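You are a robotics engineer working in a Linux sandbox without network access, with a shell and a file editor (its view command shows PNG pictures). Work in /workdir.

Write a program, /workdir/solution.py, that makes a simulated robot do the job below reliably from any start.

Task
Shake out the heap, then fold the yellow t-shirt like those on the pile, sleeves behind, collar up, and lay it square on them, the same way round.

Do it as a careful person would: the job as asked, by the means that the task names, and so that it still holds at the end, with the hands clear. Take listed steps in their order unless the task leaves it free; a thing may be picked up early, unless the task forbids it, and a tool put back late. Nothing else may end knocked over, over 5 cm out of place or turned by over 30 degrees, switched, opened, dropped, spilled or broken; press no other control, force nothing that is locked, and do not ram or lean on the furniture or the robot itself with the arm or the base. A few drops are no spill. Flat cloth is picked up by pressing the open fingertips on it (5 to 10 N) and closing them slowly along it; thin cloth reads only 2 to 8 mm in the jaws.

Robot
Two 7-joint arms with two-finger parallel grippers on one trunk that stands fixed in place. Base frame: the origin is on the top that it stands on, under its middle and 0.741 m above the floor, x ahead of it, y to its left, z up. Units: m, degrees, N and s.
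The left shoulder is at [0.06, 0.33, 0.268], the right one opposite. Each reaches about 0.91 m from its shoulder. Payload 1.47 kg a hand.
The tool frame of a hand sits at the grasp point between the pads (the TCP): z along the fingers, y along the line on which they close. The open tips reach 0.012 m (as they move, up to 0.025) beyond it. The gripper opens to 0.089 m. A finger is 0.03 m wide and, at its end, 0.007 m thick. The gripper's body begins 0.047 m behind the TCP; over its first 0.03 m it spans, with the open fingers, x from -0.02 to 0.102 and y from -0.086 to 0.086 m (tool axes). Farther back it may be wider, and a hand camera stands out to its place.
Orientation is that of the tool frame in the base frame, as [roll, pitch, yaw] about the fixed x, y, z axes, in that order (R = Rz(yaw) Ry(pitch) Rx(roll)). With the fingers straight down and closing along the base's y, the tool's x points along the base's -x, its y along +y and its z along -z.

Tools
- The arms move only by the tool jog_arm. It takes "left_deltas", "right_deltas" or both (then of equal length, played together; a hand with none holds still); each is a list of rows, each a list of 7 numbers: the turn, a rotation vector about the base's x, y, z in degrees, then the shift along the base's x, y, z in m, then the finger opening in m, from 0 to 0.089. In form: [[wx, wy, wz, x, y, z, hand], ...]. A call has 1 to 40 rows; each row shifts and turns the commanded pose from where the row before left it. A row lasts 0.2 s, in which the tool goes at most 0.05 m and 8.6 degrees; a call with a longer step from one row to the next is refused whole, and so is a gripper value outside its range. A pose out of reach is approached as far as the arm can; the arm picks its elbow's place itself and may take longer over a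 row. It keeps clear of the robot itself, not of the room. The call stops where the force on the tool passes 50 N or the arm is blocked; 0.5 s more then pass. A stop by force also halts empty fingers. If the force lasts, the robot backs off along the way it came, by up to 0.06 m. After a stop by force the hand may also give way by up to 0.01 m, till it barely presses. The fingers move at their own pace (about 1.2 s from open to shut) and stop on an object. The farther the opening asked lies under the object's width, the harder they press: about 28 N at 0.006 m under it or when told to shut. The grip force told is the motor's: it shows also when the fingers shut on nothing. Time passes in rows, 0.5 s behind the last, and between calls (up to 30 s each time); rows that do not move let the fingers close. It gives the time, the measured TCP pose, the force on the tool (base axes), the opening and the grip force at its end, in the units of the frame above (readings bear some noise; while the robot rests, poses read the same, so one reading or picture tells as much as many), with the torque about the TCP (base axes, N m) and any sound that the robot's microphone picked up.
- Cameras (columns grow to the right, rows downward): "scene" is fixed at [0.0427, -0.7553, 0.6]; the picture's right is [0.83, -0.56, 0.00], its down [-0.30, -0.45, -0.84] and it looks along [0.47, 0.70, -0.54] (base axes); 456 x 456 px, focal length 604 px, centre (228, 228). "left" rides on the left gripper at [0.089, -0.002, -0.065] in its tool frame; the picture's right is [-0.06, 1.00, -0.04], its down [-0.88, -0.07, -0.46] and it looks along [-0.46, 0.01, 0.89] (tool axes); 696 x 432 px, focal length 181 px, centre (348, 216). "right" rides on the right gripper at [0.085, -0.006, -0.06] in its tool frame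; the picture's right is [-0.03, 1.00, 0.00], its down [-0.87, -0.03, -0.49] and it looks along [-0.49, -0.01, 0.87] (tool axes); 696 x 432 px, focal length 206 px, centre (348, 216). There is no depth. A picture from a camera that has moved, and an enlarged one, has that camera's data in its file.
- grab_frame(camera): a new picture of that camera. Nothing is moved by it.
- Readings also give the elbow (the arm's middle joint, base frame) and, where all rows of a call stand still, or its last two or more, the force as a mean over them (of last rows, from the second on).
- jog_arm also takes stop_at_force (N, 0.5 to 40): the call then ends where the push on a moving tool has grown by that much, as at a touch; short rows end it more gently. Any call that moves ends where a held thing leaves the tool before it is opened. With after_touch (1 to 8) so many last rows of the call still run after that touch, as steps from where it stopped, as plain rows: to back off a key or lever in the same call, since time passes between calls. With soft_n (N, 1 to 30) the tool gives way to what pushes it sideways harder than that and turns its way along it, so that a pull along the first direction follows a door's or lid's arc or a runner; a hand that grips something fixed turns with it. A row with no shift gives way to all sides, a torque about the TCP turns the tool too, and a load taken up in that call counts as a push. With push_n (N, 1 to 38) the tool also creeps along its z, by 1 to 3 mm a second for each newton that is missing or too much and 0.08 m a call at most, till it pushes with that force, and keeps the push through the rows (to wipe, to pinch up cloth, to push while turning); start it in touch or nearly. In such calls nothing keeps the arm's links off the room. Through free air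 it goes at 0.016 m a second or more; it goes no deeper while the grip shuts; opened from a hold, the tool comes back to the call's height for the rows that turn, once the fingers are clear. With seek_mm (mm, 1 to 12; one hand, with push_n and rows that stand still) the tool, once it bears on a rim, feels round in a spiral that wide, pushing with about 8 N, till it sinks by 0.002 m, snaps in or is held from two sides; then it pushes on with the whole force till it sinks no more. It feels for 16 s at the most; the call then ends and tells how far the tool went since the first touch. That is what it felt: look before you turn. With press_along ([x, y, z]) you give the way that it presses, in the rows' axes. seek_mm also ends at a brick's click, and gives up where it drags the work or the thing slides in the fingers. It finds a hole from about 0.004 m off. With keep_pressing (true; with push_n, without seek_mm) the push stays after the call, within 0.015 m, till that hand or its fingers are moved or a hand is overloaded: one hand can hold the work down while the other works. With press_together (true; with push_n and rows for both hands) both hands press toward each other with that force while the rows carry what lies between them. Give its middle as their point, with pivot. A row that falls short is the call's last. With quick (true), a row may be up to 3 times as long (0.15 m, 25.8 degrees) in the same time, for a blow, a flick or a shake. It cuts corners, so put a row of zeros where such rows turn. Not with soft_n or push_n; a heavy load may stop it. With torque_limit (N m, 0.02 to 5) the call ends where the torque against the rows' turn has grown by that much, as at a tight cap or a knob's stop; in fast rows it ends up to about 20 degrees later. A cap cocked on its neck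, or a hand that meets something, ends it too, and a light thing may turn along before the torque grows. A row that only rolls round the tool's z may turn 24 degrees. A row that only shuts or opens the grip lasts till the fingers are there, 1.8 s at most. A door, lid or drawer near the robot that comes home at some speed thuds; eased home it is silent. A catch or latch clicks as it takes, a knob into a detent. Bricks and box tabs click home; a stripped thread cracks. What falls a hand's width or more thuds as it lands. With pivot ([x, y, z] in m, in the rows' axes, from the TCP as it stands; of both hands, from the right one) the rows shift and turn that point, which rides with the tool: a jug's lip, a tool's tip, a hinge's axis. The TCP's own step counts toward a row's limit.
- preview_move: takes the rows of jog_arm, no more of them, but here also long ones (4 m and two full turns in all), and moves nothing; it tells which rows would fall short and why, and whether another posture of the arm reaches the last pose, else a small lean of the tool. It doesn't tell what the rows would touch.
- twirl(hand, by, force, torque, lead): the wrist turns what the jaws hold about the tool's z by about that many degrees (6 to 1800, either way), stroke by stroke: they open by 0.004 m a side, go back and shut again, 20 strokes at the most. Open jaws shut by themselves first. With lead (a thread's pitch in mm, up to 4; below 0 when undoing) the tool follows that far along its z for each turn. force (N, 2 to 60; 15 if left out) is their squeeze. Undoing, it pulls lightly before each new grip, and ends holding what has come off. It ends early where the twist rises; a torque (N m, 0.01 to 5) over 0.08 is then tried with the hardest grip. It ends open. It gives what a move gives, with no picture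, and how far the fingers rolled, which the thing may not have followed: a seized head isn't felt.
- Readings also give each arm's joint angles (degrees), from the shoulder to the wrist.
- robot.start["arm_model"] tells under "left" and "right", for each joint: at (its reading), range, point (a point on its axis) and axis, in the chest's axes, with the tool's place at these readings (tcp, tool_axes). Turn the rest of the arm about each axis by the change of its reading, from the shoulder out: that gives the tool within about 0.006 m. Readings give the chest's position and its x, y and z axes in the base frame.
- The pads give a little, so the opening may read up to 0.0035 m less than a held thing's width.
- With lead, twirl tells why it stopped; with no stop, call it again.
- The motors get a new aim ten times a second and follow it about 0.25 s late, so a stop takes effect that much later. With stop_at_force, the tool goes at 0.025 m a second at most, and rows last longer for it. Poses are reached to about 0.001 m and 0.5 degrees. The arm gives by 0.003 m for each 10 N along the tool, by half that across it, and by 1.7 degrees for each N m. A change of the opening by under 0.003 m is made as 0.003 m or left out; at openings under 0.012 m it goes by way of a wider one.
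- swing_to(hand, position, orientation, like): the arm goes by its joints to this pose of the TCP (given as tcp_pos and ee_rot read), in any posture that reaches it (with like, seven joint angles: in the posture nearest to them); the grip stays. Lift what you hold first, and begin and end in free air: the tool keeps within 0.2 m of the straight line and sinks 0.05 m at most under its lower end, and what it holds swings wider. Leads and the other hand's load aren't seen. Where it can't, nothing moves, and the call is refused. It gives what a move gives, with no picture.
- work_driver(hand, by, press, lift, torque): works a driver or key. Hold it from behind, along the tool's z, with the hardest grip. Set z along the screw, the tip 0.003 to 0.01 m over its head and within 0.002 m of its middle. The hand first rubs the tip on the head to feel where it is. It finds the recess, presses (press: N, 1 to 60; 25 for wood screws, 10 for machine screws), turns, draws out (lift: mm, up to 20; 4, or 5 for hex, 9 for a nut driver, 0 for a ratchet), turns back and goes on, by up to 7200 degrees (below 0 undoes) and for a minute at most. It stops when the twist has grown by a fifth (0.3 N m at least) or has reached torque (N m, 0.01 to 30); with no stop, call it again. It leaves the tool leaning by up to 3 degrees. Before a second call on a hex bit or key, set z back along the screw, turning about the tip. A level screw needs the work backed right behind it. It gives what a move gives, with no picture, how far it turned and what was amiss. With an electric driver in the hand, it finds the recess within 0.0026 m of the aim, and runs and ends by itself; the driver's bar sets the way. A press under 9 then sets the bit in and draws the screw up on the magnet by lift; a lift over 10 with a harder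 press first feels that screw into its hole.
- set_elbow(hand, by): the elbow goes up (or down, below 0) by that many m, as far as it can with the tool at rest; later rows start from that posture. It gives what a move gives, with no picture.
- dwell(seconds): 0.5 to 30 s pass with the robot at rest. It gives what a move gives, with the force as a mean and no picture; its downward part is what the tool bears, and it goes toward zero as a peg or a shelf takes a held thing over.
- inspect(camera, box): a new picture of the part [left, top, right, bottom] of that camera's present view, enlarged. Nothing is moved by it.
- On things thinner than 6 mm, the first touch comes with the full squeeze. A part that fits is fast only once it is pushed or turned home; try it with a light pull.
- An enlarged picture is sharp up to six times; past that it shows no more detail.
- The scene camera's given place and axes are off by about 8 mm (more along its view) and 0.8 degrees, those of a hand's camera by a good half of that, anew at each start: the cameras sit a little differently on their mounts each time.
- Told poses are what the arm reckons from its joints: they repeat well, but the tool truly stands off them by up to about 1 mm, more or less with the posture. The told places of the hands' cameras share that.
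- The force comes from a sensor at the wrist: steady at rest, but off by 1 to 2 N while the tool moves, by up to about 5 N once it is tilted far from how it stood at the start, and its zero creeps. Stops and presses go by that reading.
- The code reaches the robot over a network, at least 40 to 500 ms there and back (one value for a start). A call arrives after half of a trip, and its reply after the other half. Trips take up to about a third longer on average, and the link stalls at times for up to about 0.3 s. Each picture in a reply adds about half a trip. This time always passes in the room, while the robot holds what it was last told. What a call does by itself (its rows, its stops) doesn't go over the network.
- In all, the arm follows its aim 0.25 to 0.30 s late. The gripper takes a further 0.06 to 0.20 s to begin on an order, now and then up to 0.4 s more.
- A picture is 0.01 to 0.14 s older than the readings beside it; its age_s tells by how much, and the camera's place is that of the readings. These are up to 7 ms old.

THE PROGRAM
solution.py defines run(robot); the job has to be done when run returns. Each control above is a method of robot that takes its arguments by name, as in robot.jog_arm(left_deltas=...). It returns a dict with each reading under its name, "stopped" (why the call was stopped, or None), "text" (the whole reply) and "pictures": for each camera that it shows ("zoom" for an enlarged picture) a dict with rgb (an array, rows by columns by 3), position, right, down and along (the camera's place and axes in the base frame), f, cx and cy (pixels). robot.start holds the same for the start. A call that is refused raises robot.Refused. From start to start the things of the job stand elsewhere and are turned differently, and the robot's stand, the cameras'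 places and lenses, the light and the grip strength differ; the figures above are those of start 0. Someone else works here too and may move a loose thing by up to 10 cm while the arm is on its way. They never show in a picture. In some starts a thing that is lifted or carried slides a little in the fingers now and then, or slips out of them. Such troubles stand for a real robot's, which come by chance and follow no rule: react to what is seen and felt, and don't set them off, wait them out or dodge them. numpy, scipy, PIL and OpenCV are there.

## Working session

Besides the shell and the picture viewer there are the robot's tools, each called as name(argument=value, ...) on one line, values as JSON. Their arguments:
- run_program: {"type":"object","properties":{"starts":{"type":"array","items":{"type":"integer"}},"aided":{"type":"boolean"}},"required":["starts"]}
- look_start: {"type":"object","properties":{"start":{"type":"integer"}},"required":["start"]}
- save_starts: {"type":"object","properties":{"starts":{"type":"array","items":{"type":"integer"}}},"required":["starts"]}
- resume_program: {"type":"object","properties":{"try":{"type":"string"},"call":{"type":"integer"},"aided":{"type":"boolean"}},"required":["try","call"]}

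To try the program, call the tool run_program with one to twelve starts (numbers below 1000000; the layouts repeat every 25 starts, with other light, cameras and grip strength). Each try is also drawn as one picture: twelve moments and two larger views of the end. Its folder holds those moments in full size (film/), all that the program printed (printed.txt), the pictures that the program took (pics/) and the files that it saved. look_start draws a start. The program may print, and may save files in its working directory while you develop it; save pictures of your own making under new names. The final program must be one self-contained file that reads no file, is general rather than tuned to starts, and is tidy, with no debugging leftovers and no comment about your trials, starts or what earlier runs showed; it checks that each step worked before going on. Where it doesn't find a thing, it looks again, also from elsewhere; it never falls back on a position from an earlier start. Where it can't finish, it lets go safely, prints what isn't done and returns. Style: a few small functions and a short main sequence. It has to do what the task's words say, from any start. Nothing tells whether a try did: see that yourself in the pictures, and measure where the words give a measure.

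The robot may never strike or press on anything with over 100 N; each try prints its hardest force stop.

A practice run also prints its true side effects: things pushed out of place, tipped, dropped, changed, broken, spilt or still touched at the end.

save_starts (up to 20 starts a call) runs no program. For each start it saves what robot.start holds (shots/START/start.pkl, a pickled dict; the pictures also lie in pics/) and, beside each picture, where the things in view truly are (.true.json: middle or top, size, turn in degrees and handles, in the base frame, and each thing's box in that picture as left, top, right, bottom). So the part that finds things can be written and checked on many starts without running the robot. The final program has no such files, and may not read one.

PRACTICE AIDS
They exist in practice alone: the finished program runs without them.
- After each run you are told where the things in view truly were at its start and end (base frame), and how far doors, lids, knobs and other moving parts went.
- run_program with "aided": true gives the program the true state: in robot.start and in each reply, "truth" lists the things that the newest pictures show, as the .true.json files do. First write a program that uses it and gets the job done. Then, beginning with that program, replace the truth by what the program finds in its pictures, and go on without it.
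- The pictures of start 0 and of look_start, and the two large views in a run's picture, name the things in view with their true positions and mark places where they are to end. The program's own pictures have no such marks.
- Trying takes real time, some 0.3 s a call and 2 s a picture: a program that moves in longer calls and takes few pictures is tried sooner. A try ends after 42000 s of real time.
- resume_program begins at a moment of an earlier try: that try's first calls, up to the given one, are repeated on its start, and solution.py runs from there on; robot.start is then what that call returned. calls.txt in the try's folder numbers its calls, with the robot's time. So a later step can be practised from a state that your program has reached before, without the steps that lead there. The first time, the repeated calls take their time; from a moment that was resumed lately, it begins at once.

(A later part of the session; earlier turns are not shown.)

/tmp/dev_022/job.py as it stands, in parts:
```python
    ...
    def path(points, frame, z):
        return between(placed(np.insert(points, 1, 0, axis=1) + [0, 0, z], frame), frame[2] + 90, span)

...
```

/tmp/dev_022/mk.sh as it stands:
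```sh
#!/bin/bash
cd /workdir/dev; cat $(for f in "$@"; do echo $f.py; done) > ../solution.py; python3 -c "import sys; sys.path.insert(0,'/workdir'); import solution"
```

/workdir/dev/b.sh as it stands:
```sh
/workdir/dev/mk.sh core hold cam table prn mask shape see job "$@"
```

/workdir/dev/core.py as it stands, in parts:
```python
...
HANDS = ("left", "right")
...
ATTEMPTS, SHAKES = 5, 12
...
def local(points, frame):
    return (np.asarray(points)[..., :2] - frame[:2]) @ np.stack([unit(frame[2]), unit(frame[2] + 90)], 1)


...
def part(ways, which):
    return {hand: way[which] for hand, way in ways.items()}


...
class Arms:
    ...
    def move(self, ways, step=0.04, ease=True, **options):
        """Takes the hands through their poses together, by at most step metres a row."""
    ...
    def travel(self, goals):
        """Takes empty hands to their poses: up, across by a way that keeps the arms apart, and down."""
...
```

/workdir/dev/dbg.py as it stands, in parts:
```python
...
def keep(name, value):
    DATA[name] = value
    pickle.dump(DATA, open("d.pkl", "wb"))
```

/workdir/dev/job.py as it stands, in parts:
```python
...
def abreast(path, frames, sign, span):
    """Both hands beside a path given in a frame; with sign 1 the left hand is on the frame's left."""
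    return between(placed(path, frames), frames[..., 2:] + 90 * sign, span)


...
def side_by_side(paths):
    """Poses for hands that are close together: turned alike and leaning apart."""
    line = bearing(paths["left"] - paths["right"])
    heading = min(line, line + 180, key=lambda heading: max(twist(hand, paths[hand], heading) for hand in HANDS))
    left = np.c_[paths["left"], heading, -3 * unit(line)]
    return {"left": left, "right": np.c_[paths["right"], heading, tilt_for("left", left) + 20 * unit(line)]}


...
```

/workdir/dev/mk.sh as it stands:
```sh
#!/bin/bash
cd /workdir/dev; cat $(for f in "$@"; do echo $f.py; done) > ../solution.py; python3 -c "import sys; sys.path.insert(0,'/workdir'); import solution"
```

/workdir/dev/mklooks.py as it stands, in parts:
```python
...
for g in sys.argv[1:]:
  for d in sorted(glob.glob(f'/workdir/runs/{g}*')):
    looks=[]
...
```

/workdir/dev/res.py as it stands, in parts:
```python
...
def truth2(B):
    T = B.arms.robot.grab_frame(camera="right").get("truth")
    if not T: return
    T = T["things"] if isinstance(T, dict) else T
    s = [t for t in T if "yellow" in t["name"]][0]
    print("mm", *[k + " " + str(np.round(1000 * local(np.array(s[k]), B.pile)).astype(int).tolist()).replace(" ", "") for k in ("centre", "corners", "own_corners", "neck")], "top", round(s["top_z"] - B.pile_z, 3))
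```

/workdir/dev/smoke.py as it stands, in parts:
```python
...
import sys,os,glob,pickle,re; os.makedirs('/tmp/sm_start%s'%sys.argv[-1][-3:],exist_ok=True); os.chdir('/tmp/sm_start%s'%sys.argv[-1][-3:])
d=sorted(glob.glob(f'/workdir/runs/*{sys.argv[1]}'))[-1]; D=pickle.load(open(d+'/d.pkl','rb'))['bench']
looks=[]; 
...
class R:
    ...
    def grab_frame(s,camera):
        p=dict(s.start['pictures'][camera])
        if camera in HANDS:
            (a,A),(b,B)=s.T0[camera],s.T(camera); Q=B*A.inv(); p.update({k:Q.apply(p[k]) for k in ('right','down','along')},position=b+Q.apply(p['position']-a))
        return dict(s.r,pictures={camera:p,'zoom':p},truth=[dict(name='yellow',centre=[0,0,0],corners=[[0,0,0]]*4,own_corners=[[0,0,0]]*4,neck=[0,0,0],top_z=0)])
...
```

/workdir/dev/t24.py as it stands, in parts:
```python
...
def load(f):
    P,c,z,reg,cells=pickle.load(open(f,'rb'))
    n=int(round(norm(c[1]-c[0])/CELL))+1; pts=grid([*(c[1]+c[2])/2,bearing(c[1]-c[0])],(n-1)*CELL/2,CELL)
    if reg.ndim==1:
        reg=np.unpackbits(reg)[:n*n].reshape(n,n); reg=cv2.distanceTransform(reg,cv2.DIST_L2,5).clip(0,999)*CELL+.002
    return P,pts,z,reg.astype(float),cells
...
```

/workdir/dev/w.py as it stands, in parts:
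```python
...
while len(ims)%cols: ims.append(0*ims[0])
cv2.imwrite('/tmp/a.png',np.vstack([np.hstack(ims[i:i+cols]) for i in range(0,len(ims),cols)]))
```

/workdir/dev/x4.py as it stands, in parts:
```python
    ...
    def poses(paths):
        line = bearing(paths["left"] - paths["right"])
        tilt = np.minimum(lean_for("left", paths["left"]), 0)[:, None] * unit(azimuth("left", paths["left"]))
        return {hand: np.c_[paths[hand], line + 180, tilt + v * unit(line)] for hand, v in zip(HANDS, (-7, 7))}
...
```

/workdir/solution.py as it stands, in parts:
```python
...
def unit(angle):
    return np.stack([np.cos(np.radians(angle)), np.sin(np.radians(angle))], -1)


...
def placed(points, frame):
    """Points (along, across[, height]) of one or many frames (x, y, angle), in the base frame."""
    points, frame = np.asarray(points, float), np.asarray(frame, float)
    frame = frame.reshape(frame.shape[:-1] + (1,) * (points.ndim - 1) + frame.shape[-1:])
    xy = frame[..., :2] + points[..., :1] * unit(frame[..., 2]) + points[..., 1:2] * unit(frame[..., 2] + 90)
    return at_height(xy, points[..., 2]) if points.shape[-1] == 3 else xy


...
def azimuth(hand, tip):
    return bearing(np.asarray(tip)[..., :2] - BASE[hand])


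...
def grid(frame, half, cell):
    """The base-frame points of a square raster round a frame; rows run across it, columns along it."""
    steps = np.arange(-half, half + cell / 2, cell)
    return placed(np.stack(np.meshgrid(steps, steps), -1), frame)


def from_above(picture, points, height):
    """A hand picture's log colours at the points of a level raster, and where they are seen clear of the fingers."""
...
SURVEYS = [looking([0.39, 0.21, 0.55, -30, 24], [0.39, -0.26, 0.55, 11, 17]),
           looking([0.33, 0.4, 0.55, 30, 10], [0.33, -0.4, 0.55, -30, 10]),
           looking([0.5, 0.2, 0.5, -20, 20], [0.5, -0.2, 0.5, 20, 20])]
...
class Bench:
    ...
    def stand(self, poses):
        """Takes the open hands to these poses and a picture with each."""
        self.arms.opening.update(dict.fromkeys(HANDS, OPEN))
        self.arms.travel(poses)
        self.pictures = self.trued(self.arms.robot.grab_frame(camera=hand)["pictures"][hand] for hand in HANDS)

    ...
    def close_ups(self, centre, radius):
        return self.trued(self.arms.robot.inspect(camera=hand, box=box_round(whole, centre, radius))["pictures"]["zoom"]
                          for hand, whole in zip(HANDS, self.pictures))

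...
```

```bash
cd /workdir; cat >> dev/res.py <<'E'
def top_view(B):
    A = B.arms; h = azimuth("right", B.pile); poses = dict(SURVEYS[1]); poses["left"] = np.r_[0.25, 0.58, 0.45, 50, 0, 0]
    poses["right"] = np.r_[placed([0.04, 0], B.pile) - 0.06 * unit(h), 0.42, h, 15 * unit(h)]
    B.stand(poses); p = B.close_ups(B.pile, 0.16)[1]; keep("top", (p, B.pile, B.pile_z))
E
cat > dev/x13.py <<'E'
LIMIT = 420
_c = check_pile
def check_pile(B):
    try: _c(B)
    finally: truth2(B); top_view(B)
E
cat > dev/e3.py <<'E'
# e3.py size cols glob... : top views; guides at +-.082/.107 across, +-.1145 along
import sys; sys.path.insert(0,'/workdir')
import os,pickle,glob; os.chdir('/tmp')
from solution import *
S,cols=int(sys.argv[1]),int(sys.argv[2]); ims=[]
for g in sys.argv[3:]:
  for d in sorted(glob.glob(f'/workdir/runs/{g}*')):
    D=pickle.load(open(d+'/d.pkl','rb'))
    if 'top' not in D: continue
    p,pile,z=D['top']; c,_=from_above(p,grid(pile,.14,.28/(S-1)),z+.022); im=np.clip(np.exp(c)-12,0,255).astype(np.uint8)[...,::-1].copy()
    for s in (1,-1):
        for a in (.082,.107): im[int((.14+s*a)/.28*S),::5]=(255,0,0)
        im[::5,int((.14+s*.1145)/.28*S)]=(255,0,0)
    im=np.ascontiguousarray(np.rot90(im[::-1])); cv2.putText(im,d[-3:],(3,14),0,.5,(255,255,255)); ims.append(im)
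while len(ims)%cols: ims.append(0*ims[0])
cv2.imwrite('/tmp/a.png',np.vstack([np.hstack(ims[i:i+cols]) for i in range(0,len(ims),cols)]))
E
dev/b.sh dbg dbg2 res x13 && python3 dev/smoke.py 047_start552 2>&1 | tail -3
```

```text
end t=0 ([0.0, -0.0], 0.0, 0.033) [-0.109 -0.087] [0.138 0.11 ]
mm centre [429,2] corners [[429,2],[429,2],[429,2],[429,2]] own_corners [[429,2],[429,2],[429,2],[429,2]] neck [429,2] top -0.034
smoke done [5]
```

run_program(starts=[705,715,719,718,712,732,727,741,745,747,734,729], aided=true)

```text
start 705: the program ran to its end; ended at 221 s after 162 calls; force stops 0; side effects: none; picture: runs/054_start705/film.png
truly, at the start (base frame, m): yellow t-shirt middle [0.397, -0.376, 0.024], its own corners (two of the hem, then the upper outer ends) [[0.338, -0.323, -0.006], [0.395, -0.368, -0.006], [0.362, -0.48, -0.006], [0.413, -0.283, -0.006]], the middle of its top edge [0.441, -0.451, -0.002], 20% lying open; folded t-shirt middle [0.252, 0.111, 0.024], turned 159.0 degrees; folded t-shirt middle [0.243, 0.117, 0.003], turned 157.0 degrees
truly, at the end (base frame, m): yellow t-shirt middle [0.251, 0.12, 0.048], its own corners (two of the hem, then the upper outer ends) [[0.256, 0.046, 0.043], [0.151, 0.061, 0.04], [0.256, 0.089, 0.051], [0.197, 0.072, 0.058]], the middle of its top edge [0.204, 0.014, 0.036], 28% lying open; folded t-shirt middle [0.252, 0.111, 0.024], turned 159.0 degrees
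end t=214 ([0.012, -0.007], -3.2, 0.036) [-0.123 -0.103] [0.114 0.092]
mm centre [-8,-4] corners [[110,-76],[88,94],[-100,80],[-108,-80]] own_corners [[59,26],[82,-78],[19,11],[55,-38]] neck [107,-12] top 0.042

start 715: the program ran to its end; ended at 250 s after 156 calls; force stops 0; side effects: none; picture: runs/054_start715/film.png
truly, at the start (base frame, m): yellow t-shirt middle [0.613, -0.245, 0.029], its own corners (two of the hem, then the upper outer ends) [[0.572, -0.177, -0.001], [0.613, -0.237, -0.001], [0.548, -0.334, -0.002], [0.655, -0.16, -0.002]], the middle of its top edge [0.631, -0.329, 0.002], 21% lying open; folded t-shirt middle [0.288, 0.174, 0.028], turned 113.0 degrees; folded t-shirt middle [0.291, 0.18, 0.007], turned 111.0 degrees
truly, at the end (base frame, m): yellow t-shirt middle [0.301, 0.185, 0.055], its own corners (two of the hem, then the upper outer ends) [[0.232, 0.106, 0.049], [0.205, 0.194, 0.05], [0.287, 0.162, 0.055], [0.263, 0.198, 0.061]], the middle of its top edge [0.208, 0.134, 0.043], 28% lying open; folded t-shirt middle [0.288, 0.174, 0.028], turned 113.0 degrees; folded t-shirt middle [0.291, 0.18, 0.007], turned 111.0 degrees
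end t=239 ([-0.0, 0.005], 0.2, 0.036) [-0.123 -0.105] [0.099 0.106]
mm centre [-16,-4] corners [[81,97],[-108,82],[-109,-99],[88,-97]] own_corners [[79,41],[69,-51],[6,11],[14,-31]] neck [90,5] top 0.046

start 719: the program ran to its end; ended at 212 s after 153 calls; force stops 0; side effects: none; picture: runs/054_start719/film.png
truly, at the start (base frame, m): yellow t-shirt middle [0.529, -0.239, 0.028], its own corners (two of the hem, then the upper outer ends) [[0.495, -0.167, -0.003], [0.53, -0.231, -0.003], [0.455, -0.321, -0.003], [0.58, -0.16, -0.003]], the middle of its top edge [0.539, -0.325, 0.001], 21% lying open; folded t-shirt middle [0.305, 0.181, 0.027], turned 126.0 degrees; folded t-shirt middle [0.297, 0.194, 0.006], turned 123.0 degrees
truly, at the end (base frame, m): yellow t-shirt middle [0.319, 0.192, 0.057], its own corners (two of the hem, then the upper outer ends) [[0.271, 0.111, 0.039], [0.231, 0.185, 0.058], [0.308, 0.15, 0.061], [0.277, 0.196, 0.082]], the middle of its top edge [0.23, 0.139, 0.04], 26% lying open; folded t-shirt middle [0.305, 0.181, 0.027], turned 126.0 degrees
end t=205 ([-0.003, -0.003], -3.7, 0.041) [-0.128 -0.1  ] [0.106 0.094]
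mm centre [-15,-1] corners [[91,85],[-113,73],[-107,-91],[91,-85]] own_corners [[72,37],[61,-47],[19,27],[17,-29]] neck [89,-10] top 0.058

start 718: the program ran to its end; ended at 204 s after 154 calls; force stops 0; side effects: none; picture: runs/054_start718/film.png
truly, at the start (base frame, m): yellow t-shirt middle [0.437, -0.33, 0.027], its own corners (two of the hem, then the upper outer ends) [[0.366, -0.296, -0.004], [0.433, -0.323, -0.004], [0.434, -0.44, -0.004], [0.426, -0.236, -0.004]], the middle of its top edge [0.5, -0.39, 0.0], 20% lying open; folded t-shirt middle [0.226, 0.092, 0.026], turned 133.0 degrees; folded t-shirt middle [0.221, 0.099, 0.005], turned 130.0 degrees
truly, at the end (base frame, m): yellow t-shirt middle [0.23, 0.1, 0.051], its own corners (two of the hem, then the upper outer ends) [[0.216, 0.02, 0.055], [0.133, 0.074, 0.057], [0.18, 0.047, 0.051], [0.168, 0.062, 0.052]], the middle of its top edge [0.148, 0.04, 0.038], 27% lying open; folded t-shirt middle [0.226, 0.092, 0.026], turned 133.0 degrees
end t=197 ([0.002, -0.009], -3.9, 0.032) [-0.117 -0.113] [0.107 0.097]
mm centre [-8,-4] corners [[87,-109],[86,92],[-106,82],[-109,-85]] own_corners [[57,46],[81,-50],[65,2],[64,-18]] neck [93,-15] top 0.045

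start 712: the program ran to its end; ended at 263 s after 163 calls; force stops 0; side effects: none; picture: runs/054_start712/film.png
truly, at the start (base frame, m): yellow t-shirt middle [0.508, -0.228, 0.025], its own corners (two of the hem, then the upper outer ends) [[0.436, -0.196, -0.005], [0.504, -0.222, -0.005], [0.507, -0.338, -0.006], [0.495, -0.134, -0.006]], the middle of its top edge [0.572, -0.286, -0.001], 21% lying open; folded t-shirt middle [0.258, 0.159, 0.025], turned 150.0 degrees; folded t-shirt middle [0.255, 0.159, 0.003], turned 147.0 degrees
truly, at the end (base frame, m): yellow t-shirt middle [0.261, 0.165, 0.048], its own corners (two of the hem, then the upper outer ends) [[0.262, 0.058, 0.042], [0.172, 0.101, 0.043], [0.236, 0.122, 0.049], [0.205, 0.139, 0.059]], the middle of its top edge [0.203, 0.068, 0.037], 27% lying open; folded t-shirt middle [0.258, 0.159, 0.025], turned 150.0 degrees
end t=249 ([0.007, -0.009], 1.1, 0.033) [-0.12  -0.092] [0.121 0.102]
mm centre [-7,-1] corners [[108,-72],[88,95],[-105,77],[-109,-80]] own_corners [[85,54],[93,-46],[43,-1],[44,-36]] neck [106,-2] top 0.039

start 732: the program ran to its end; ended at 477 s after 269 calls; force stops 0; side effects: none; picture: runs/054_start732/film.png
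truly, at the start (base frame, m): yellow t-shirt middle [0.558, -0.257, 0.025], its own corners (two of the hem, then the upper outer ends) [[0.5, -0.203, -0.005], [0.556, -0.25, -0.005], [0.52, -0.361, -0.005], [0.576, -0.165, -0.005]], the middle of its top edge [0.599, -0.334, -0.001], 21% lying open; folded t-shirt middle [0.323, 0.069, 0.025], turned 153.0 degrees; folded t-shirt middle [0.32, 0.069, 0.004], turned 150.0 degrees
truly, at the end (base frame, m): yellow t-shirt middle [0.331, 0.077, 0.052], its own corners (two of the hem, then the upper outer ends) [[0.328, 0.001, 0.049], [0.24, 0.059, 0.052], [0.347, 0.006, 0.055], [0.273, 0.059, 0.057]], the middle of its top edge [0.284, -0.022, 0.037], 26% lying open; folded t-shirt middle [0.323, 0.069, 0.025], turned 153.0 degrees
FAILED t=110 the hands do not get down to the cloth
FAILED t=192 the hands do not get down to the cloth
end t=463 ([0.007, 0.003], -0.6, 0.038) [-0.125 -0.093] [0.115 0.095]
mm centre [-10,2] corners [[94,-90],[93,91],[-107,77],[-103,-77]] own_corners [[59,33],[46,-71],[46,48],[32,-42]] neck [99,4] top 0.046

start 727: the program ran to its end; ended at 203 s after 154 calls; force stops 0; side effects: none; picture: runs/054_start727/film.png
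truly, at the start (base frame, m): yellow t-shirt middle [0.257, -0.275, 0.031], its own corners (two of the hem, then the upper outer ends) [[0.229, -0.201, 0.001], [0.258, -0.268, 0.001], [0.178, -0.352, 0.0], [0.314, -0.2, 0.0]], the middle of its top edge [0.261, -0.362, 0.005], 21% lying open; folded t-shirt middle [0.385, 0.188, 0.031], turned 115.0 degrees; folded t-shirt middle [0.384, 0.2, 0.009], turned 113.0 degrees
truly, at the end (base frame, m): yellow t-shirt middle [0.39, 0.194, 0.055], its own corners (two of the hem, then the upper outer ends) [[0.328, 0.105, 0.045], [0.298, 0.188, 0.051], [0.355, 0.147, 0.052], [0.324, 0.211, 0.064]], the middle of its top edge [0.289, 0.145, 0.043], 27% lying open; folded t-shirt middle [0.385, 0.188, 0.031], turned 115.0 degrees; folded t-shirt middle [0.384, 0.2, 0.009], turned 113.0 degrees
end t=197 ([0.007, -0.002], -0.4, 0.032) [-0.116 -0.096] [0.116 0.098]
mm centre [-5,-3] corners [[97,-82],[95,94],[-100,80],[-98,-83]] own_corners [[89,51],[81,-37],[47,24],[47,-47]] neck [107,-2] top 0.04

start 741: the program ran to its end; ended at 249 s after 182 calls; force stops 0; side effects: none; picture: runs/054_start741/film.png
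truly, at the start (base frame, m): yellow t-shirt middle [0.344, -0.306, 0.03], its own corners (two of the hem, then the upper outer ends) [[0.276, -0.265, 0.0], [0.341, -0.299, 0.0], [0.329, -0.415, -0.001], [0.342, -0.212, -0.001]], the middle of its top edge [0.401, -0.372, 0.004], 21% lying open
truly, at the end (base frame, m): yellow t-shirt middle [0.171, 0.182, 0.055], its own corners (two of the hem, then the upper outer ends) [[0.153, 0.104, 0.054], [0.103, 0.128, 0.045], [0.165, 0.139, 0.059], [0.125, 0.144, 0.072]], the middle of its top edge [0.097, 0.098, 0.042], 27% lying open; folded t-shirt middle [0.167, 0.18, 0.03], turned 142.0 degrees; folded t-shirt middle [0.162, 0.182, 0.008], turned 140.0 degrees
end t=240 ([0.01, -0.005], -1.0, 0.039) [-0.117 -0.1  ] [0.117 0.103]
mm centre [-5,-1] corners [[104,-77],[86,97],[-105,76],[-102,-79]] own_corners [[68,31],[79,-23],[33,20],[53,-15]] neck [106,-10] top 0.047

start 745: the program ran to its end; ended at 258 s after 159 calls; force stops 0; side effects: none; picture: runs/054_start745/film.png
truly, at the start (base frame, m): yellow t-shirt middle [0.368, -0.19, 0.027], its own corners (two of the hem, then the upper outer ends) [[0.379, -0.112, -0.004], [0.373, -0.184, -0.004], [0.262, -0.22, -0.004], [0.454, -0.151, -0.004]], the middle of its top edge [0.33, -0.268, 0.0], 20% lying open; folded t-shirt middle [0.483, 0.164, 0.026], turned 85.0 degrees; folded t-shirt middle [0.485, 0.178, 0.005], turned 82.0 degrees
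truly, at the end (base frame, m): yellow t-shirt middle [0.496, 0.169, 0.053], its own corners (two of the hem, then the upper outer ends) [[0.397, 0.123, 0.047], [0.424, 0.202, 0.047], [0.453, 0.131, 0.054], [0.483, 0.215, 0.064]], the middle of its top edge [0.385, 0.179, 0.038], 26% lying open; folded t-shirt middle [0.483, 0.164, 0.026], turned 85.0 degrees
end t=246 ([0.007, -0.005], 0.0, 0.036) [-0.119 -0.1  ] [0.114 0.093]
mm centre [-12,-6] corners [[100,75],[-101,74],[-111,-84],[103,-82]] own_corners [[83,47],[62,-34],[28,35],[4,-51]] neck [99,-8] top 0.044

start 747: the program ran to its end; ended at 248 s after 149 calls; force stops 0; side effects: none; picture: runs/054_start747/film.png
truly, at the start (base frame, m): yellow t-shirt middle [0.288, -0.361, 0.03], its own corners (two of the hem, then the upper outer ends) [[0.29, -0.281, 0.0], [0.293, -0.354, 0.0], [0.186, -0.403, -0.001], [0.369, -0.311, -0.001]], the middle of its top edge [0.26, -0.443, 0.003], 21% lying open; folded t-shirt middle [0.504, 0.137, 0.029], turned 63.0 degrees; folded t-shirt middle [0.51, 0.138, 0.008], turned 60.0 degrees
truly, at the end (base frame, m): yellow t-shirt middle [0.515, 0.131, 0.054], its own corners (two of the hem, then the upper outer ends) [[0.39, 0.121, 0.052], [0.446, 0.192, 0.051], [0.455, 0.111, 0.052], [0.514, 0.192, 0.063]], the middle of its top edge [0.413, 0.171, 0.042], 26% lying open; folded t-shirt middle [0.504, 0.137, 0.029], turned 63.0 degrees; folded t-shirt middle [0.51, 0.138, 0.008], turned 60.0 degrees
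end t=238 ([0.001, 0.004], 2.1, 0.034) [-0.119 -0.099] [0.113 0.101]
mm centre [-13,0] corners [[89,97],[-109,74],[-110,-80],[94,-85]] own_corners [[94,65],[76,-23],[32,45],[16,-54]] neck [96,10] top 0.043

start 734: the program ran to its end; ended at 233 s after 156 calls; force stops 0; side effects: none; picture: runs/054_start734/film.png
truly, at the start (base frame, m): yellow t-shirt middle [0.579, -0.292, 0.027], its own corners (two of the hem, then the upper outer ends) [[0.532, -0.228, -0.004], [0.578, -0.284, -0.004], [0.523, -0.387, -0.004], [0.614, -0.204, -0.004]], the middle of its top edge [0.605, -0.374, 0.0], 21% lying open; folded t-shirt middle [0.349, 0.189, 0.026], turned 122.0 degrees; folded t-shirt middle [0.343, 0.202, 0.005], turned 119.0 degrees
truly, at the end (base frame, m): yellow t-shirt middle [0.353, 0.195, 0.051], its own corners (two of the hem, then the upper outer ends) [[0.306, 0.103, 0.042], [0.263, 0.188, 0.044], [0.294, 0.155, 0.05], [0.298, 0.174, 0.057]], the middle of its top edge [0.265, 0.126, 0.038], 28% lying open; folded t-shirt middle [0.35, 0.189, 0.026], turned 122.0 degrees
end t=224 ([0.006, 0.003], -0.2, 0.031) [-0.116 -0.109] [0.116 0.091]
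mm centre [-5,-5] corners [[94,91],[-99,85],[-111,-79],[84,-116]] own_corners [[84,48],[74,-47],[66,-3],[52,-16]] neck [106,6] top 0.038

start 729: the program ran to its end; ended at 225 s after 154 calls; force stops 0; side effects: none; picture: runs/054_start729/film.png
truly, at the start (base frame, m): yellow t-shirt middle [0.39, -0.269, 0.023], its own corners (two of the hem, then the upper outer ends) [[0.331, -0.216, -0.007], [0.388, -0.262, -0.007], [0.354, -0.373, -0.008], [0.407, -0.176, -0.008]], the middle of its top edge [0.432, -0.345, -0.004], 21% lying open; folded t-shirt middle [0.215, 0.068, 0.022], turned 102.0 degrees; folded t-shirt middle [0.219, 0.075, 0.001], turned 100.0 degrees
truly, at the end (base frame, m): yellow t-shirt middle [0.225, 0.074, 0.048], its own corners (two of the hem, then the upper outer ends) [[0.149, 0.003, 0.039], [0.125, 0.111, 0.043], [0.203, 0.045, 0.052], [0.148, 0.068, 0.042]], the middle of its top edge [0.113, 0.073, 0.035], 27% lying open; folded t-shirt middle [0.215, 0.068, 0.022], turned 102.0 degrees
end t=215 ([0.004, -0.012], -4.4, 0.034) [-0.121 -0.103] [0.113 0.105]
mm centre [-8,-1] corners [[85,106],[-103,77],[-101,-83],[111,-72]] own_corners [[81,52],[82,-58],[19,22],[68,-11]] neck [102,-24] top 0.041
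```

```bash
cd /workdir; python3 dev/k.py 054 | sed 's/area [0-9]* //'; python3 dev/e3.py 300 6 054
```

```text
054 705 span 409 w 316 drawn -23 w1 [227 223] strip [166 161 158] pinch [72 68] end 195 174 104
054 712 span 375 w 315 drawn -23 w1 [229 225] strip [172 165 160] pinch [72 65] end 194 175 100
054 715 span 476 w 322 drawn -20 w1 [245 245] strip [180 160 164] pinch [81 75] end 211 196 92
054 718 span 407 w 320 drawn -21 w1 [228 236] strip [171 165 159] pinch [73 68] end 210 201 96
054 719 span 416 w 316 drawn -15 w1 [236 248] strip [163 173 158] pinch [67 67] end 194 176 84
054 727 span 376 w 317 drawn -18 w1 [235 235] strip [165 165 159] pinch [77 48] end 194 177 88
054 729 span 378 w 313 drawn -25 w1 [223 226] strip [167 161 158] pinch [72 61] end 208 189 110
054 732 span 402 w 316 drawn -15 w1 [251 233] strip [189 156 158] pinch [77 77] end 188 181 104
054 734 span 406 w 314 drawn -18 w1 [232 243] strip [163 167 156] pinch [68 65] end 200 207 95
054 741 span 408 w 315 drawn -17 w1 [224 231] strip [170 165 160] pinch [70 51] end 203 176 54
054 745 span 414 w 313 drawn -17 w1 [231 238] strip [174 161 154] pinch [81 70] end 193 159 81
054 747 span 422 w 323 drawn -24 w1 [234 241] strip [162 165 160] pinch [79 67] end 200 182 88
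```

View /tmp/a.png

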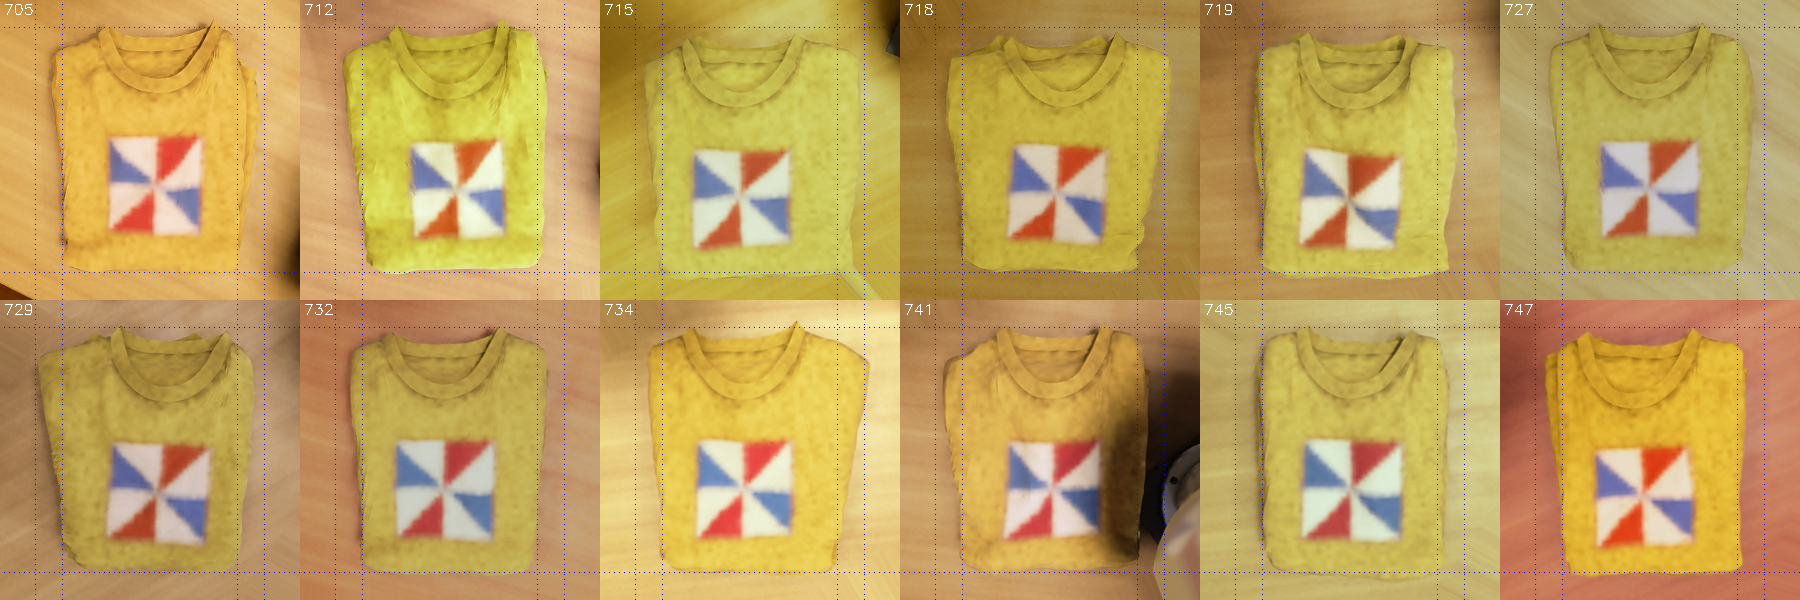

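```bash
cd /workdir; grep -h -B1 -A1 "^STOP" runs/054_start732/log.txt | cut -c1-330 | head -4; grep -B4 "FAILED" runs/054_start732/log.txt | head -5 | cut -c1-330; cat > dev/x14.py <<'E'
LIMIT = 420; ATTEMPTS = 1
def tuck(arms, B, face):
    path = np.array([[-0.06, 0, 0.08], [-0.06, 0, 0.012], [-0.06, 0, 0.012], [-0.06, 0, 0.03], [-0.06, 0, 0.1]]) + [0, 0, B.pile_z]
    s = 2 * face + 0.03
    ways = side_by_side(abreast(path, B.pile + [0, 0, 180], 1, [0.28, 0.28, s, s + 0.03, s + 0.03]))
    arms.opening.update(dict.fromkeys(HANDS, 0.04))
    arms.travel(part(ways, 0)); arms.move(part(ways, 0))
    arms.move(part(ways, np.s_[1:3]), ease=False, stop_at_force=6)
    truth3(B)
    arms.move(part(ways, np.s_[3:]))
def truth3(B):
    T = B.arms.robot.grab_frame(camera="right").get("truth"); T = T["things"] if isinstance(T, dict) else T
    s = [t for t in T if "yellow" in t["name"]][0]; mm = lambda k: np.round(1000 * local(np.array(s[k]), B.pile)).astype(int)
    c = mm("corners"); print("sh", np.sort(c[c[:, 0] > 0, 1]), "hem", mm("own_corners")[:2, 1], "neck", mm("neck")[1], "top", round(1000 * (s["top_z"] - B.pile_z)), "z", round(1000 * (s["centre"][2] - B.pile_z), 1), end=" | ")
def check_pile(B):
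    tops = []
    for face in (None, 0.084, 0.07, 0.056):
        if face: tuck(B.arms, B, face)
        top_view(B); truth3(B); print(); tops.append(DATA["top"]); keep("tops", tops)
E
python3 - <<'E'
s=open('/workdir/dev/e3.py').read()
a=s.index("    p,pile,z=D['top']"); b=s.index("while len(ims)")
body=s[a:b].replace("p,pile,z=D['top']; ","")
open('/workdir/dev/e3.py','w').write(s[:a]+"    for p,pile,z in D.get('tops',[D['top']]):\n"+''.join('  '+l+'\n' for l in body.splitlines())+s[b:])
E
dev/b.sh dbg dbg2 res x14 && python3 dev/smoke.py 047_start552 2>&1 | tail -2 | cut -c1-100
```

```text
jog 6 {} 24s t=456.1 ('l', [0.31, 0.189, 0.089, -26.362, -8.272, -23.665], [-0.1, 0.4, -0.1], 0.0347, [45, -28, -35, 163, 12, 43, -22]) ('r', [0.434, 0.124, 0.081, -26.263, -25.15, -13.746], [-1.5, -1.0, 0.2], 0.0347, [41, 74, 24, 20, -12, 113, 78])
STOP t=456.1 None ['right hand out of reach, approached as far as the arm can: row 5 (row 5: the arm is stretched; short by 0.008 m and 0.0 degrees)']
jog 6 {'quick': True} 3s t=459.7 ('l', [0.33, 0.29, 0.449, -25.0, -0.68, -15.079], [-0.2, 0.4, 0.0], 0.0888, [37, -37, -24, 106, 0, 104, -7]) ('r', [0.329, -0.152, 0.451, 24.78, -0.457, 14.718], [0.1, 1.2, 0.4], 0.0888, [8, -29, 8, 105, 18, 100, -5])
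jog 4 {'push_n': 7} 1s t=101.5 ('r', [0.596, -0.5, -0.014, -17.5, -0.035, 0.221], [0.5, 0.0, 0.7], 0.0397, [-29, 36, 12, 105, -11, 39, 7])
jog 6 {'push_n': 7} 1s t=103.8 ('r', [0.596, -0.5, -0.032, -17.5, -0.035, 0.221], [-0.1, 0.2, 0.2], 0.0397, [-28, 38, 11, 105, -11, 37, 7])
jog 10 {'push_n': 7} 2s t=106.8 ('r', [0.596, -0.5, -0.062, -17.5, -0.035, 0.221], [0.2, -0.1, 0.2], 0.0397, [-27, 42, 10, 104, -12, 34, 8])
jog 10 {'push_n': 7} 2s t=109.8 ('r', [0.598, -0.502, -0.076, -17.901, 0.181, 0.887], [1.7, -3.1, 4.9], 0.04, [-28, 44, 10, 103, -12, 33, 7])
## FAILED the hands do not get down to the cloth
sh [2 2 2 2] hem [2 2] neck 2 top -34 z -34.0 | sh [2 2 2 2] hem [2 2] neck 2 top -34 z -34.0 | 
smoke done [5]
```

run_program(starts=[718,729,734,715,747,727], aided=true)

```text
start 718: the program ran to its end; ended at 264 s after 187 calls; force stops 0; side effects: none; picture: runs/055_start718/film.png
truly, at the start (base frame, m): yellow t-shirt middle [0.437, -0.33, 0.027], its own corners (two of the hem, then the upper outer ends) [[0.366, -0.296, -0.004], [0.433, -0.323, -0.004], [0.434, -0.44, -0.004], [0.426, -0.236, -0.004]], the middle of its top edge [0.5, -0.39, 0.0], 20% lying open; folded t-shirt middle [0.226, 0.092, 0.026], turned 133.0 degrees; folded t-shirt middle [0.221, 0.099, 0.005], turned 130.0 degrees
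truly, at the end (base frame, m): yellow t-shirt middle [0.232, 0.096, 0.052], its own corners (two of the hem, then the upper outer ends) [[0.202, 0.009, 0.043], [0.155, 0.064, 0.052], [0.203, 0.056, 0.062], [0.17, 0.051, 0.062]], the middle of its top edge [0.15, 0.033, 0.038], 25% lying open; folded t-shirt middle [0.226, 0.092, 0.026], turned 133.0 degrees
sh [-85 109] hem [ 51 -38] neck -5 top 45 z 21.7 | 
sh [-84 104] hem [ 51 -38] neck -6 top 45 z 21.7 | sh [-85 107] hem [ 51 -39] neck -6 top 45 z 21.7 | 
sh [-70  95] hem [ 46 -32] neck -6 top 48 z 22.7 | sh [-82 101] hem [ 50 -34] neck -6 top 46 z 21.7 | 
sh [-58  77] hem [ 36 -22] neck -9 top 53 z 22.7 | sh [-74 106] hem [ 44 -28] neck -9 top 49 z 21.7 |

start 729: the program ran to its end; ended at 284 s after 186 calls; force stops 0; side effects: none; picture: runs/055_start729/film.png
truly, at the start (base frame, m): yellow t-shirt middle [0.39, -0.269, 0.023], its own corners (two of the hem, then the upper outer ends) [[0.331, -0.216, -0.007], [0.388, -0.262, -0.007], [0.354, -0.373, -0.008], [0.407, -0.176, -0.008]], the middle of its top edge [0.432, -0.345, -0.004], 21% lying open; folded t-shirt middle [0.215, 0.068, 0.022], turned 102.0 degrees; folded t-shirt middle [0.219, 0.075, 0.001], turned 100.0 degrees
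truly, at the end (base frame, m): yellow t-shirt middle [0.229, 0.074, 0.049], its own corners (two of the hem, then the upper outer ends) [[0.153, 0.015, 0.039], [0.158, 0.068, 0.056], [0.2, 0.061, 0.053], [0.174, 0.11, 0.061]], the middle of its top edge [0.126, 0.061, 0.034], 24% lying open; folded t-shirt middle [0.215, 0.068, 0.022], turned 102.0 degrees
sh [-95  80] hem [ 47 -24] neck -7 top 42 z 20.4 | 
sh [-83  79] hem [ 47 -24] neck -7 top 42 z 20.4 | sh [-92  80] hem [ 47 -24] neck -7 top 42 z 20.4 | 
sh [-69  68] hem [ 44 -17] neck -5 top 44 z 20.4 | STOP t=254.9 None ["left hand out of reach, approached as far as the arm can: row 1 (row 1: the arm would meet the robot's body; short by 0.004 m and 0.0 degrees)"]
sh [-87  80] hem [ 45 -20] neck -5 top 43 z 20.4 | 
sh [-56  53] hem [37 -7] neck -13 top 51 z 22.4 | sh [-69  75] hem [ 41 -10] neck -10 top 49 z 21.4 |

start 734: the program ran to its end; ended at 289 s after 184 calls; force stops 0; side effects: none; picture: runs/055_start734/film.png
truly, at the start (base frame, m): yellow t-shirt middle [0.579, -0.292, 0.027], its own corners (two of the hem, then the upper outer ends) [[0.532, -0.228, -0.004], [0.578, -0.284, -0.004], [0.523, -0.387, -0.004], [0.614, -0.204, -0.004]], the middle of its top edge [0.605, -0.374, 0.0], 21% lying open; folded t-shirt middle [0.349, 0.189, 0.026], turned 122.0 degrees; folded t-shirt middle [0.343, 0.202, 0.005], turned 119.0 degrees
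truly, at the end (base frame, m): yellow t-shirt middle [0.357, 0.194, 0.052], its own corners (two of the hem, then the upper outer ends) [[0.308, 0.108, 0.044], [0.257, 0.178, 0.043], [0.346, 0.156, 0.043], [0.287, 0.17, 0.06]], the middle of its top edge [0.255, 0.159, 0.045], 25% lying open; folded t-shirt middle [0.35, 0.189, 0.026], turned 122.0 degrees
sh [-90  97] hem [ 60 -55] neck -22 top 40 z 19.2 | 
sh [-81 102] hem [ 60 -53] neck -22 top 40 z 19.2 | sh [-90  96] hem [ 60 -54] neck -22 top 40 z 19.2 | 
sh [-70  91] hem [ 51 -42] neck -21 top 44 z 20.2 | sh [-80  90] hem [ 53 -46] neck -22 top 41 z 19.2 | 
sh [-56  78] hem [ 38 -29] neck -23 top 50 z 21.2 | sh [-75  89] hem [ 45 -41] neck -26 top 43 z 20.2 |

start 715: the program ran to its end; ended at 302 s after 180 calls; force stops 0; side effects: none; picture: runs/055_start715/film.png
truly, at the start (base frame, m): yellow t-shirt middle [0.613, -0.245, 0.029], its own corners (two of the hem, then the upper outer ends) [[0.572, -0.177, -0.001], [0.613, -0.237, -0.001], [0.548, -0.334, -0.002], [0.655, -0.16, -0.002]], the middle of its top edge [0.631, -0.329, 0.002], 21% lying open; folded t-shirt middle [0.288, 0.174, 0.028], turned 113.0 degrees; folded t-shirt middle [0.291, 0.18, 0.007], turned 111.0 degrees
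truly, at the end (base frame, m): yellow t-shirt middle [0.298, 0.183, 0.054], its own corners (two of the hem, then the upper outer ends) [[0.234, 0.093, 0.045], [0.222, 0.171, 0.06], [0.261, 0.168, 0.058], [0.241, 0.203, 0.066]], the middle of its top edge [0.197, 0.125, 0.042], 28% lying open; folded t-shirt middle [0.288, 0.174, 0.028], turned 113.0 degrees; folded t-shirt middle [0.291, 0.18, 0.007], turned 111.0 degrees
sh [-108   88] hem [ 59 -35] neck 6 top 45 z 19.6 | 
sh [-73  81] hem [ 58 -33] neck 6 top 50 z 20.6 | sh [-114   86] hem [ 58 -35] neck 6 top 45 z 19.6 | 
sh [-59  66] hem [ 52 -28] neck 5 top 56 z 20.6 | sh [-107   84] hem [ 57 -30] neck 7 top 47 z 19.6 | 
sh [-46  49] hem [ 41 -15] neck 4 top 60 z 23.6 | STOP t=296.2 None ["left hand out of reach, approached as far as the arm can: row 2 (row 2: the arm would meet the robot's body; short by 0.02 m and 1.0 degrees)"]
sh [-103   85] hem [ 53 -23] neck 9 top 49 z 19.6 |

start 747: the program ran to its end; ended at 306 s after 178 calls; force stops 0; side effects: none; picture: runs/055_start747/film.png
truly, at the start (base frame, m): yellow t-shirt middle [0.288, -0.361, 0.03], its own corners (two of the hem, then the upper outer ends) [[0.29, -0.281, 0.0], [0.293, -0.354, 0.0], [0.186, -0.403, -0.001], [0.369, -0.311, -0.001]], the middle of its top edge [0.26, -0.443, 0.003], 21% lying open; folded t-shirt middle [0.504, 0.137, 0.029], turned 63.0 degrees; folded t-shirt middle [0.51, 0.138, 0.008], turned 60.0 degrees
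truly, at the end (base frame, m): yellow t-shirt middle [0.516, 0.131, 0.057], its own corners (two of the hem, then the upper outer ends) [[0.431, 0.16, 0.059], [0.438, 0.194, 0.05], [0.478, 0.122, 0.06], [0.514, 0.178, 0.068]], the middle of its top edge [0.418, 0.174, 0.046], 24% lying open; folded t-shirt middle [0.504, 0.137, 0.029], turned 63.0 degrees; folded t-shirt middle [0.51, 0.138, 0.008], turned 60.0 degrees
sh [-70  83] hem [ 15 -29] neck 5 top 45 z 23.4 | 
sh [-70  82] hem [ 14 -29] neck 4 top 45 z 23.4 | sh [-70  83] hem [ 14 -29] neck 4 top 45 z 23.4 | 
sh [-65  64] hem [ 14 -28] neck 4 top 47 z 23.4 | sh [-68  82] hem [ 14 -29] neck 4 top 45 z 23.4 | 
sh [-52  54] hem [  7 -20] neck -1 top 53 z 24.4 | sh [-61  80] hem [ 12 -22] neck 5 top 49 z 23.4 |

start 727: the program ran to its end; ended at 245 s after 180 calls; force stops 0; side effects: none; picture: runs/055_start727/film.png
truly, at the start (base frame, m): yellow t-shirt middle [0.257, -0.275, 0.031], its own corners (two of the hem, then the upper outer ends) [[0.229, -0.201, 0.001], [0.258, -0.268, 0.001], [0.178, -0.352, 0.0], [0.314, -0.2, 0.0]], the middle of its top edge [0.261, -0.362, 0.005], 21% lying open; folded t-shirt middle [0.385, 0.188, 0.031], turned 115.0 degrees; folded t-shirt middle [0.384, 0.2, 0.009], turned 113.0 degrees
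truly, at the end (base frame, m): yellow t-shirt middle [0.39, 0.19, 0.055], its own corners (two of the hem, then the upper outer ends) [[0.335, 0.124, 0.053], [0.289, 0.184, 0.044], [0.355, 0.154, 0.053], [0.324, 0.166, 0.067]], the middle of its top edge [0.278, 0.154, 0.053], 26% lying open; folded t-shirt middle [0.385, 0.188, 0.031], turned 115.0 degrees; folded t-shirt middle [0.384, 0.2, 0.009], turned 113.0 degrees
sh [-92 103] hem [ 48 -47] neck -15 top 40 z 19.0 | 
sh [-57  92] hem [ 46 -46] neck -15 top 40 z 20.0 | sh [-90  98] hem [ 48 -47] neck -16 top 40 z 19.0 | 
sh [-46  78] hem [ 38 -42] neck -12 top 46 z 20.0 | sh [-56  94] hem [ 45 -43] neck -14 top 43 z 20.0 | 
sh [-41  61] hem [ 26 -34] neck -13 top 50 z 21.0 | sh [-45  87] hem [ 38 -36] neck -14 top 50 z 20.0 |
```

```bash
cd /workdir; python3 dev/e3.py 222 8 055; cp /tmp/a.png /tmp/b.png; python3 dev/w.py 222 8 054_start732; python3 -c "
import cv2,numpy as np
cv2.imwrite('/tmp/a.png',np.vstack([cv2.imread('/tmp/b.png'),cv2.imread('/tmp/a.png')]))"; grep -E "^## (step|best_place|FAILED|c[0-9])" runs/054_start732/log.txt | cut -c4-60 | tr '\n' ';' | cut -c1-900; python3 -c "
import pickle
for r in ('054_start732','050_start582','047_start557'):
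    b=pickle.load(open(f'/workdir/runs/{r}/d.pkl','rb'))['bench']; print(b['table'],b['half'],b['middle'])"
```

```text
c00 0.037 0.112;c01 0.091 0.416;c02 0.105 0.515;c03 0.119 0.608;c04 0.117 0.968;c05 0.124 0.448;step open_out {};best_place <lambda> [0.457, -0.384, 112.5] -1 room [0.096;step fetch {};FAILED the hands do not get down to the cloth;c06 0.091 0.394;c07 0.103 0.513;c08 0.119 0.591;c09 0.117 0.929;c10 0.122 0.436;step open_out {};best_place <lambda> [0.457, -0.384, 112.5] -1 room [0.096;step fetch {};FAILED the hands do not get down to the cloth;c11 0.089 0.389;c12 0.102 0.48;c13 0.115 0.575;c14 0.116 0.872;c15 0.031 0.46;c16 0.03 0.121;step open_out {};best_place <lambda> [0.457, -0.384, 112.5] -1 room [0.096;c17 0.085 0.386;c18 0.09 0.273;c19 0.09 0.303;step lay_by_hem {'turn_over': False};best_place to_fold [0.633, -0.245, -180.0] -1 room [0.018;c20 0.125 0.39;c21 0.135 0.3;step fold_side {};c22 0.097 0.401;c23 0.104 0.286;step fold_side {};c24 0.068 0.391;c25 0.069 0.263;step lay_on_pile
[ 3.44702456e-01 -1.38746910e-01  1.46496460e+02] [0.56285068 0.44584054] [ 0.64 -0.17]
[ 2.64930733e-01 -8.38028894e-02  1.36893951e+02] [0.49079768 0.39379086] [ 0.57 -0.14]
[ 2.69342610e-01 -7.98763027e-02  1.36716400e+02] [0.49164776 0.39089455] [ 0.57 -0.14]
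```

View /tmp/a.png

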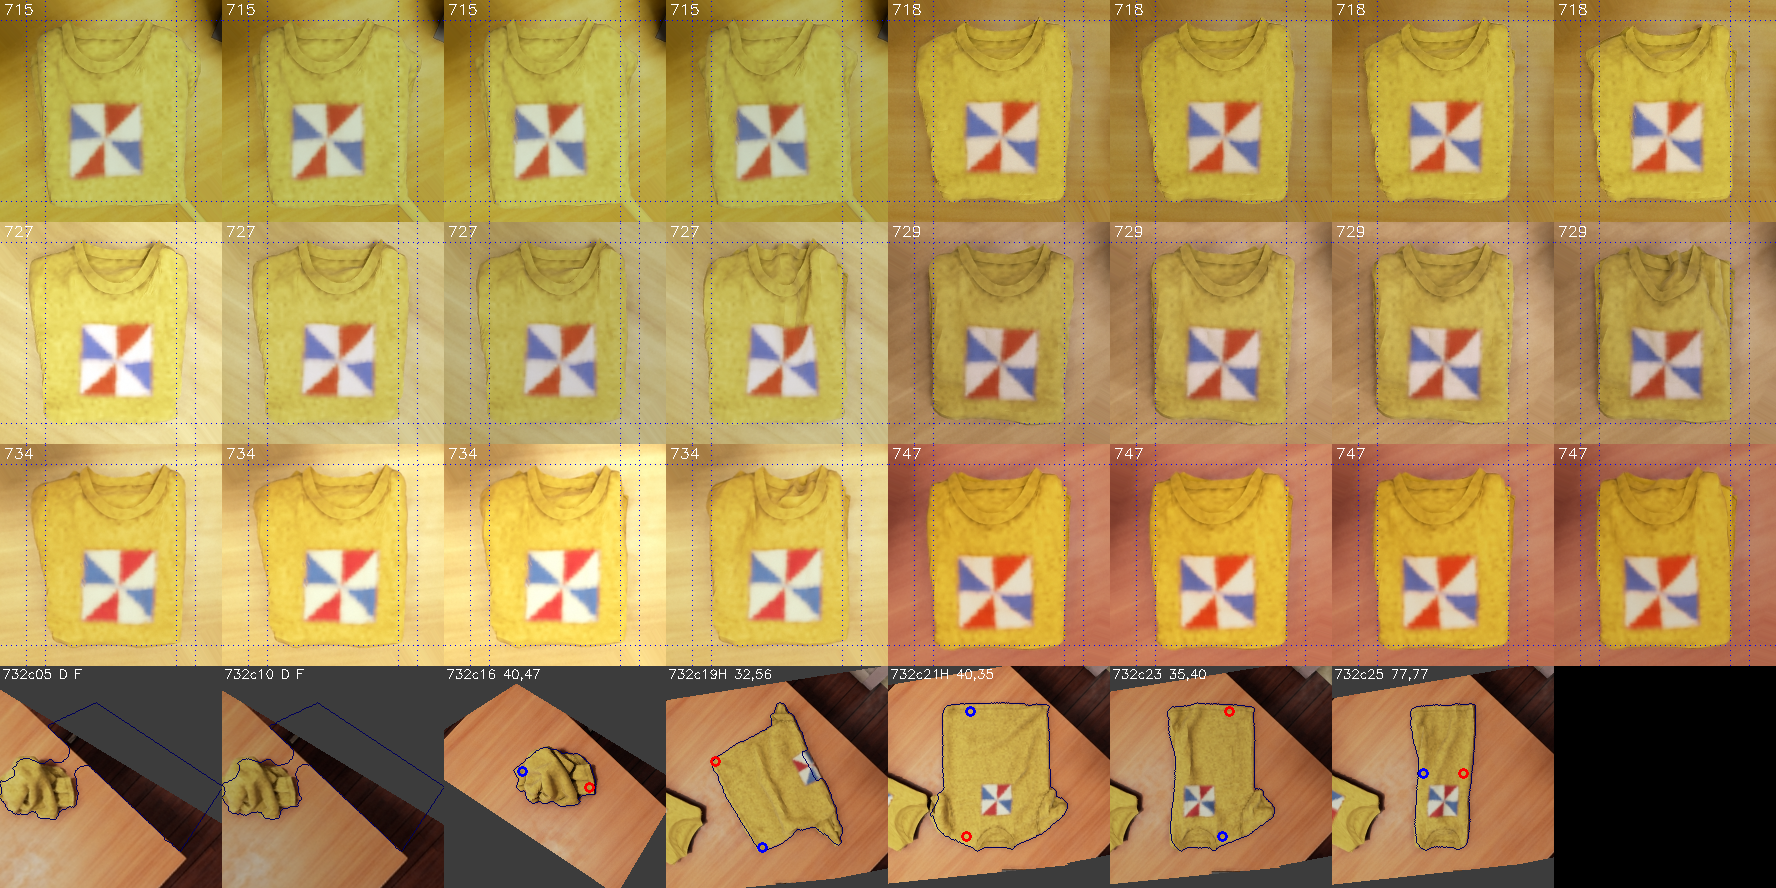

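```bash
cd /workdir; cat dev/t22.py; ls runs/054_start732/pics | sed -n 20,32p | tr '\n' ' '; grep -n grab runs/054_start732/calls.txt | sed -n 9,14p
```

```text
import sys; sys.path.insert(0,'/workdir')
import os,pickle,glob; os.chdir('/tmp')
from solution import *
TB=pickle.load(open('/workdir/dev/tables.pkl','rb'))
def sets():
    for fn in sorted(glob.glob('/tmp/set/*s0.pkl')):
        P=pickle.load(open(fn,'rb'))['P']; yield int(fn[13:16]),[P[k,'full'] for k in HANDS],0
    for f in sorted(glob.glob('/workdir/runs/*/d.pkl')):
        if int(f.split('/')[-2][:3])<29: continue
        D=pickle.load(open(f,'rb'))
        if 'bench' in D: yield int(f.split('start')[-1].split('/')[0].split('_')[0]),D['bench']['pictures'],D['bench']['z']
if __name__=='__main__':
  G=grid([.45,-.15,0],.4,.01).reshape(-1,2); ims=[]
  for n,P,z in sets():
    F,h=find_table(P,z); F0,h0=[v for k,v in TB.items() if int(k[4:])%25==n%25][0]
    a,b=off_box(local(G,F),h),off_box(local(G,F0),h0); e=(a-b)[np.abs(b)<.03]
    if np.abs(e).max()>.012: print(n,'%.3f %.3f %.1f'%(e.min(),e.max(),wrap(2*(F[2]-F0[2]))/2),end=' | ')
    Q=grid([.3,0,0],.75,.007); c,s=from_above(P[1],Q,z); im=np.clip(np.exp(c)-12,0,255).astype(np.uint8)[...,::-1].copy()
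    m=off_box(local(Q,F),h)<0; im[grown(m,1)&~m]=(255,0,0); im=np.ascontiguousarray(np.rot90(im[::-1]))[:165]; cv2.putText(im,str(n),(3,14),0,.5,(255,255,255)); ims.append(im)
  ims=ims[-48:]
  while len(ims)%8: ims.append(0*ims[0])
  cv2.imwrite('/tmp/a.png',np.vstack([np.hstack(ims[i:i+8]) for i in range(0,len(ims),8)]))
012_zoom.png 013_zoom.json 013_zoom.png 016_left.json 016_left.png 017_right.json 017_right.png 018_zoom.json 018_zoom.png 019_zoom.json 019_zoom.png 023_left.json 023_left.png 25:25 29.8 s grab_frame
26:26 30.5 s grab_frame
31:31 37.5 s grab_frame
32:32 38.2 s grab_frame
36:36 42.1 s grab_frame
37:37 42.8 s grab_frame
```

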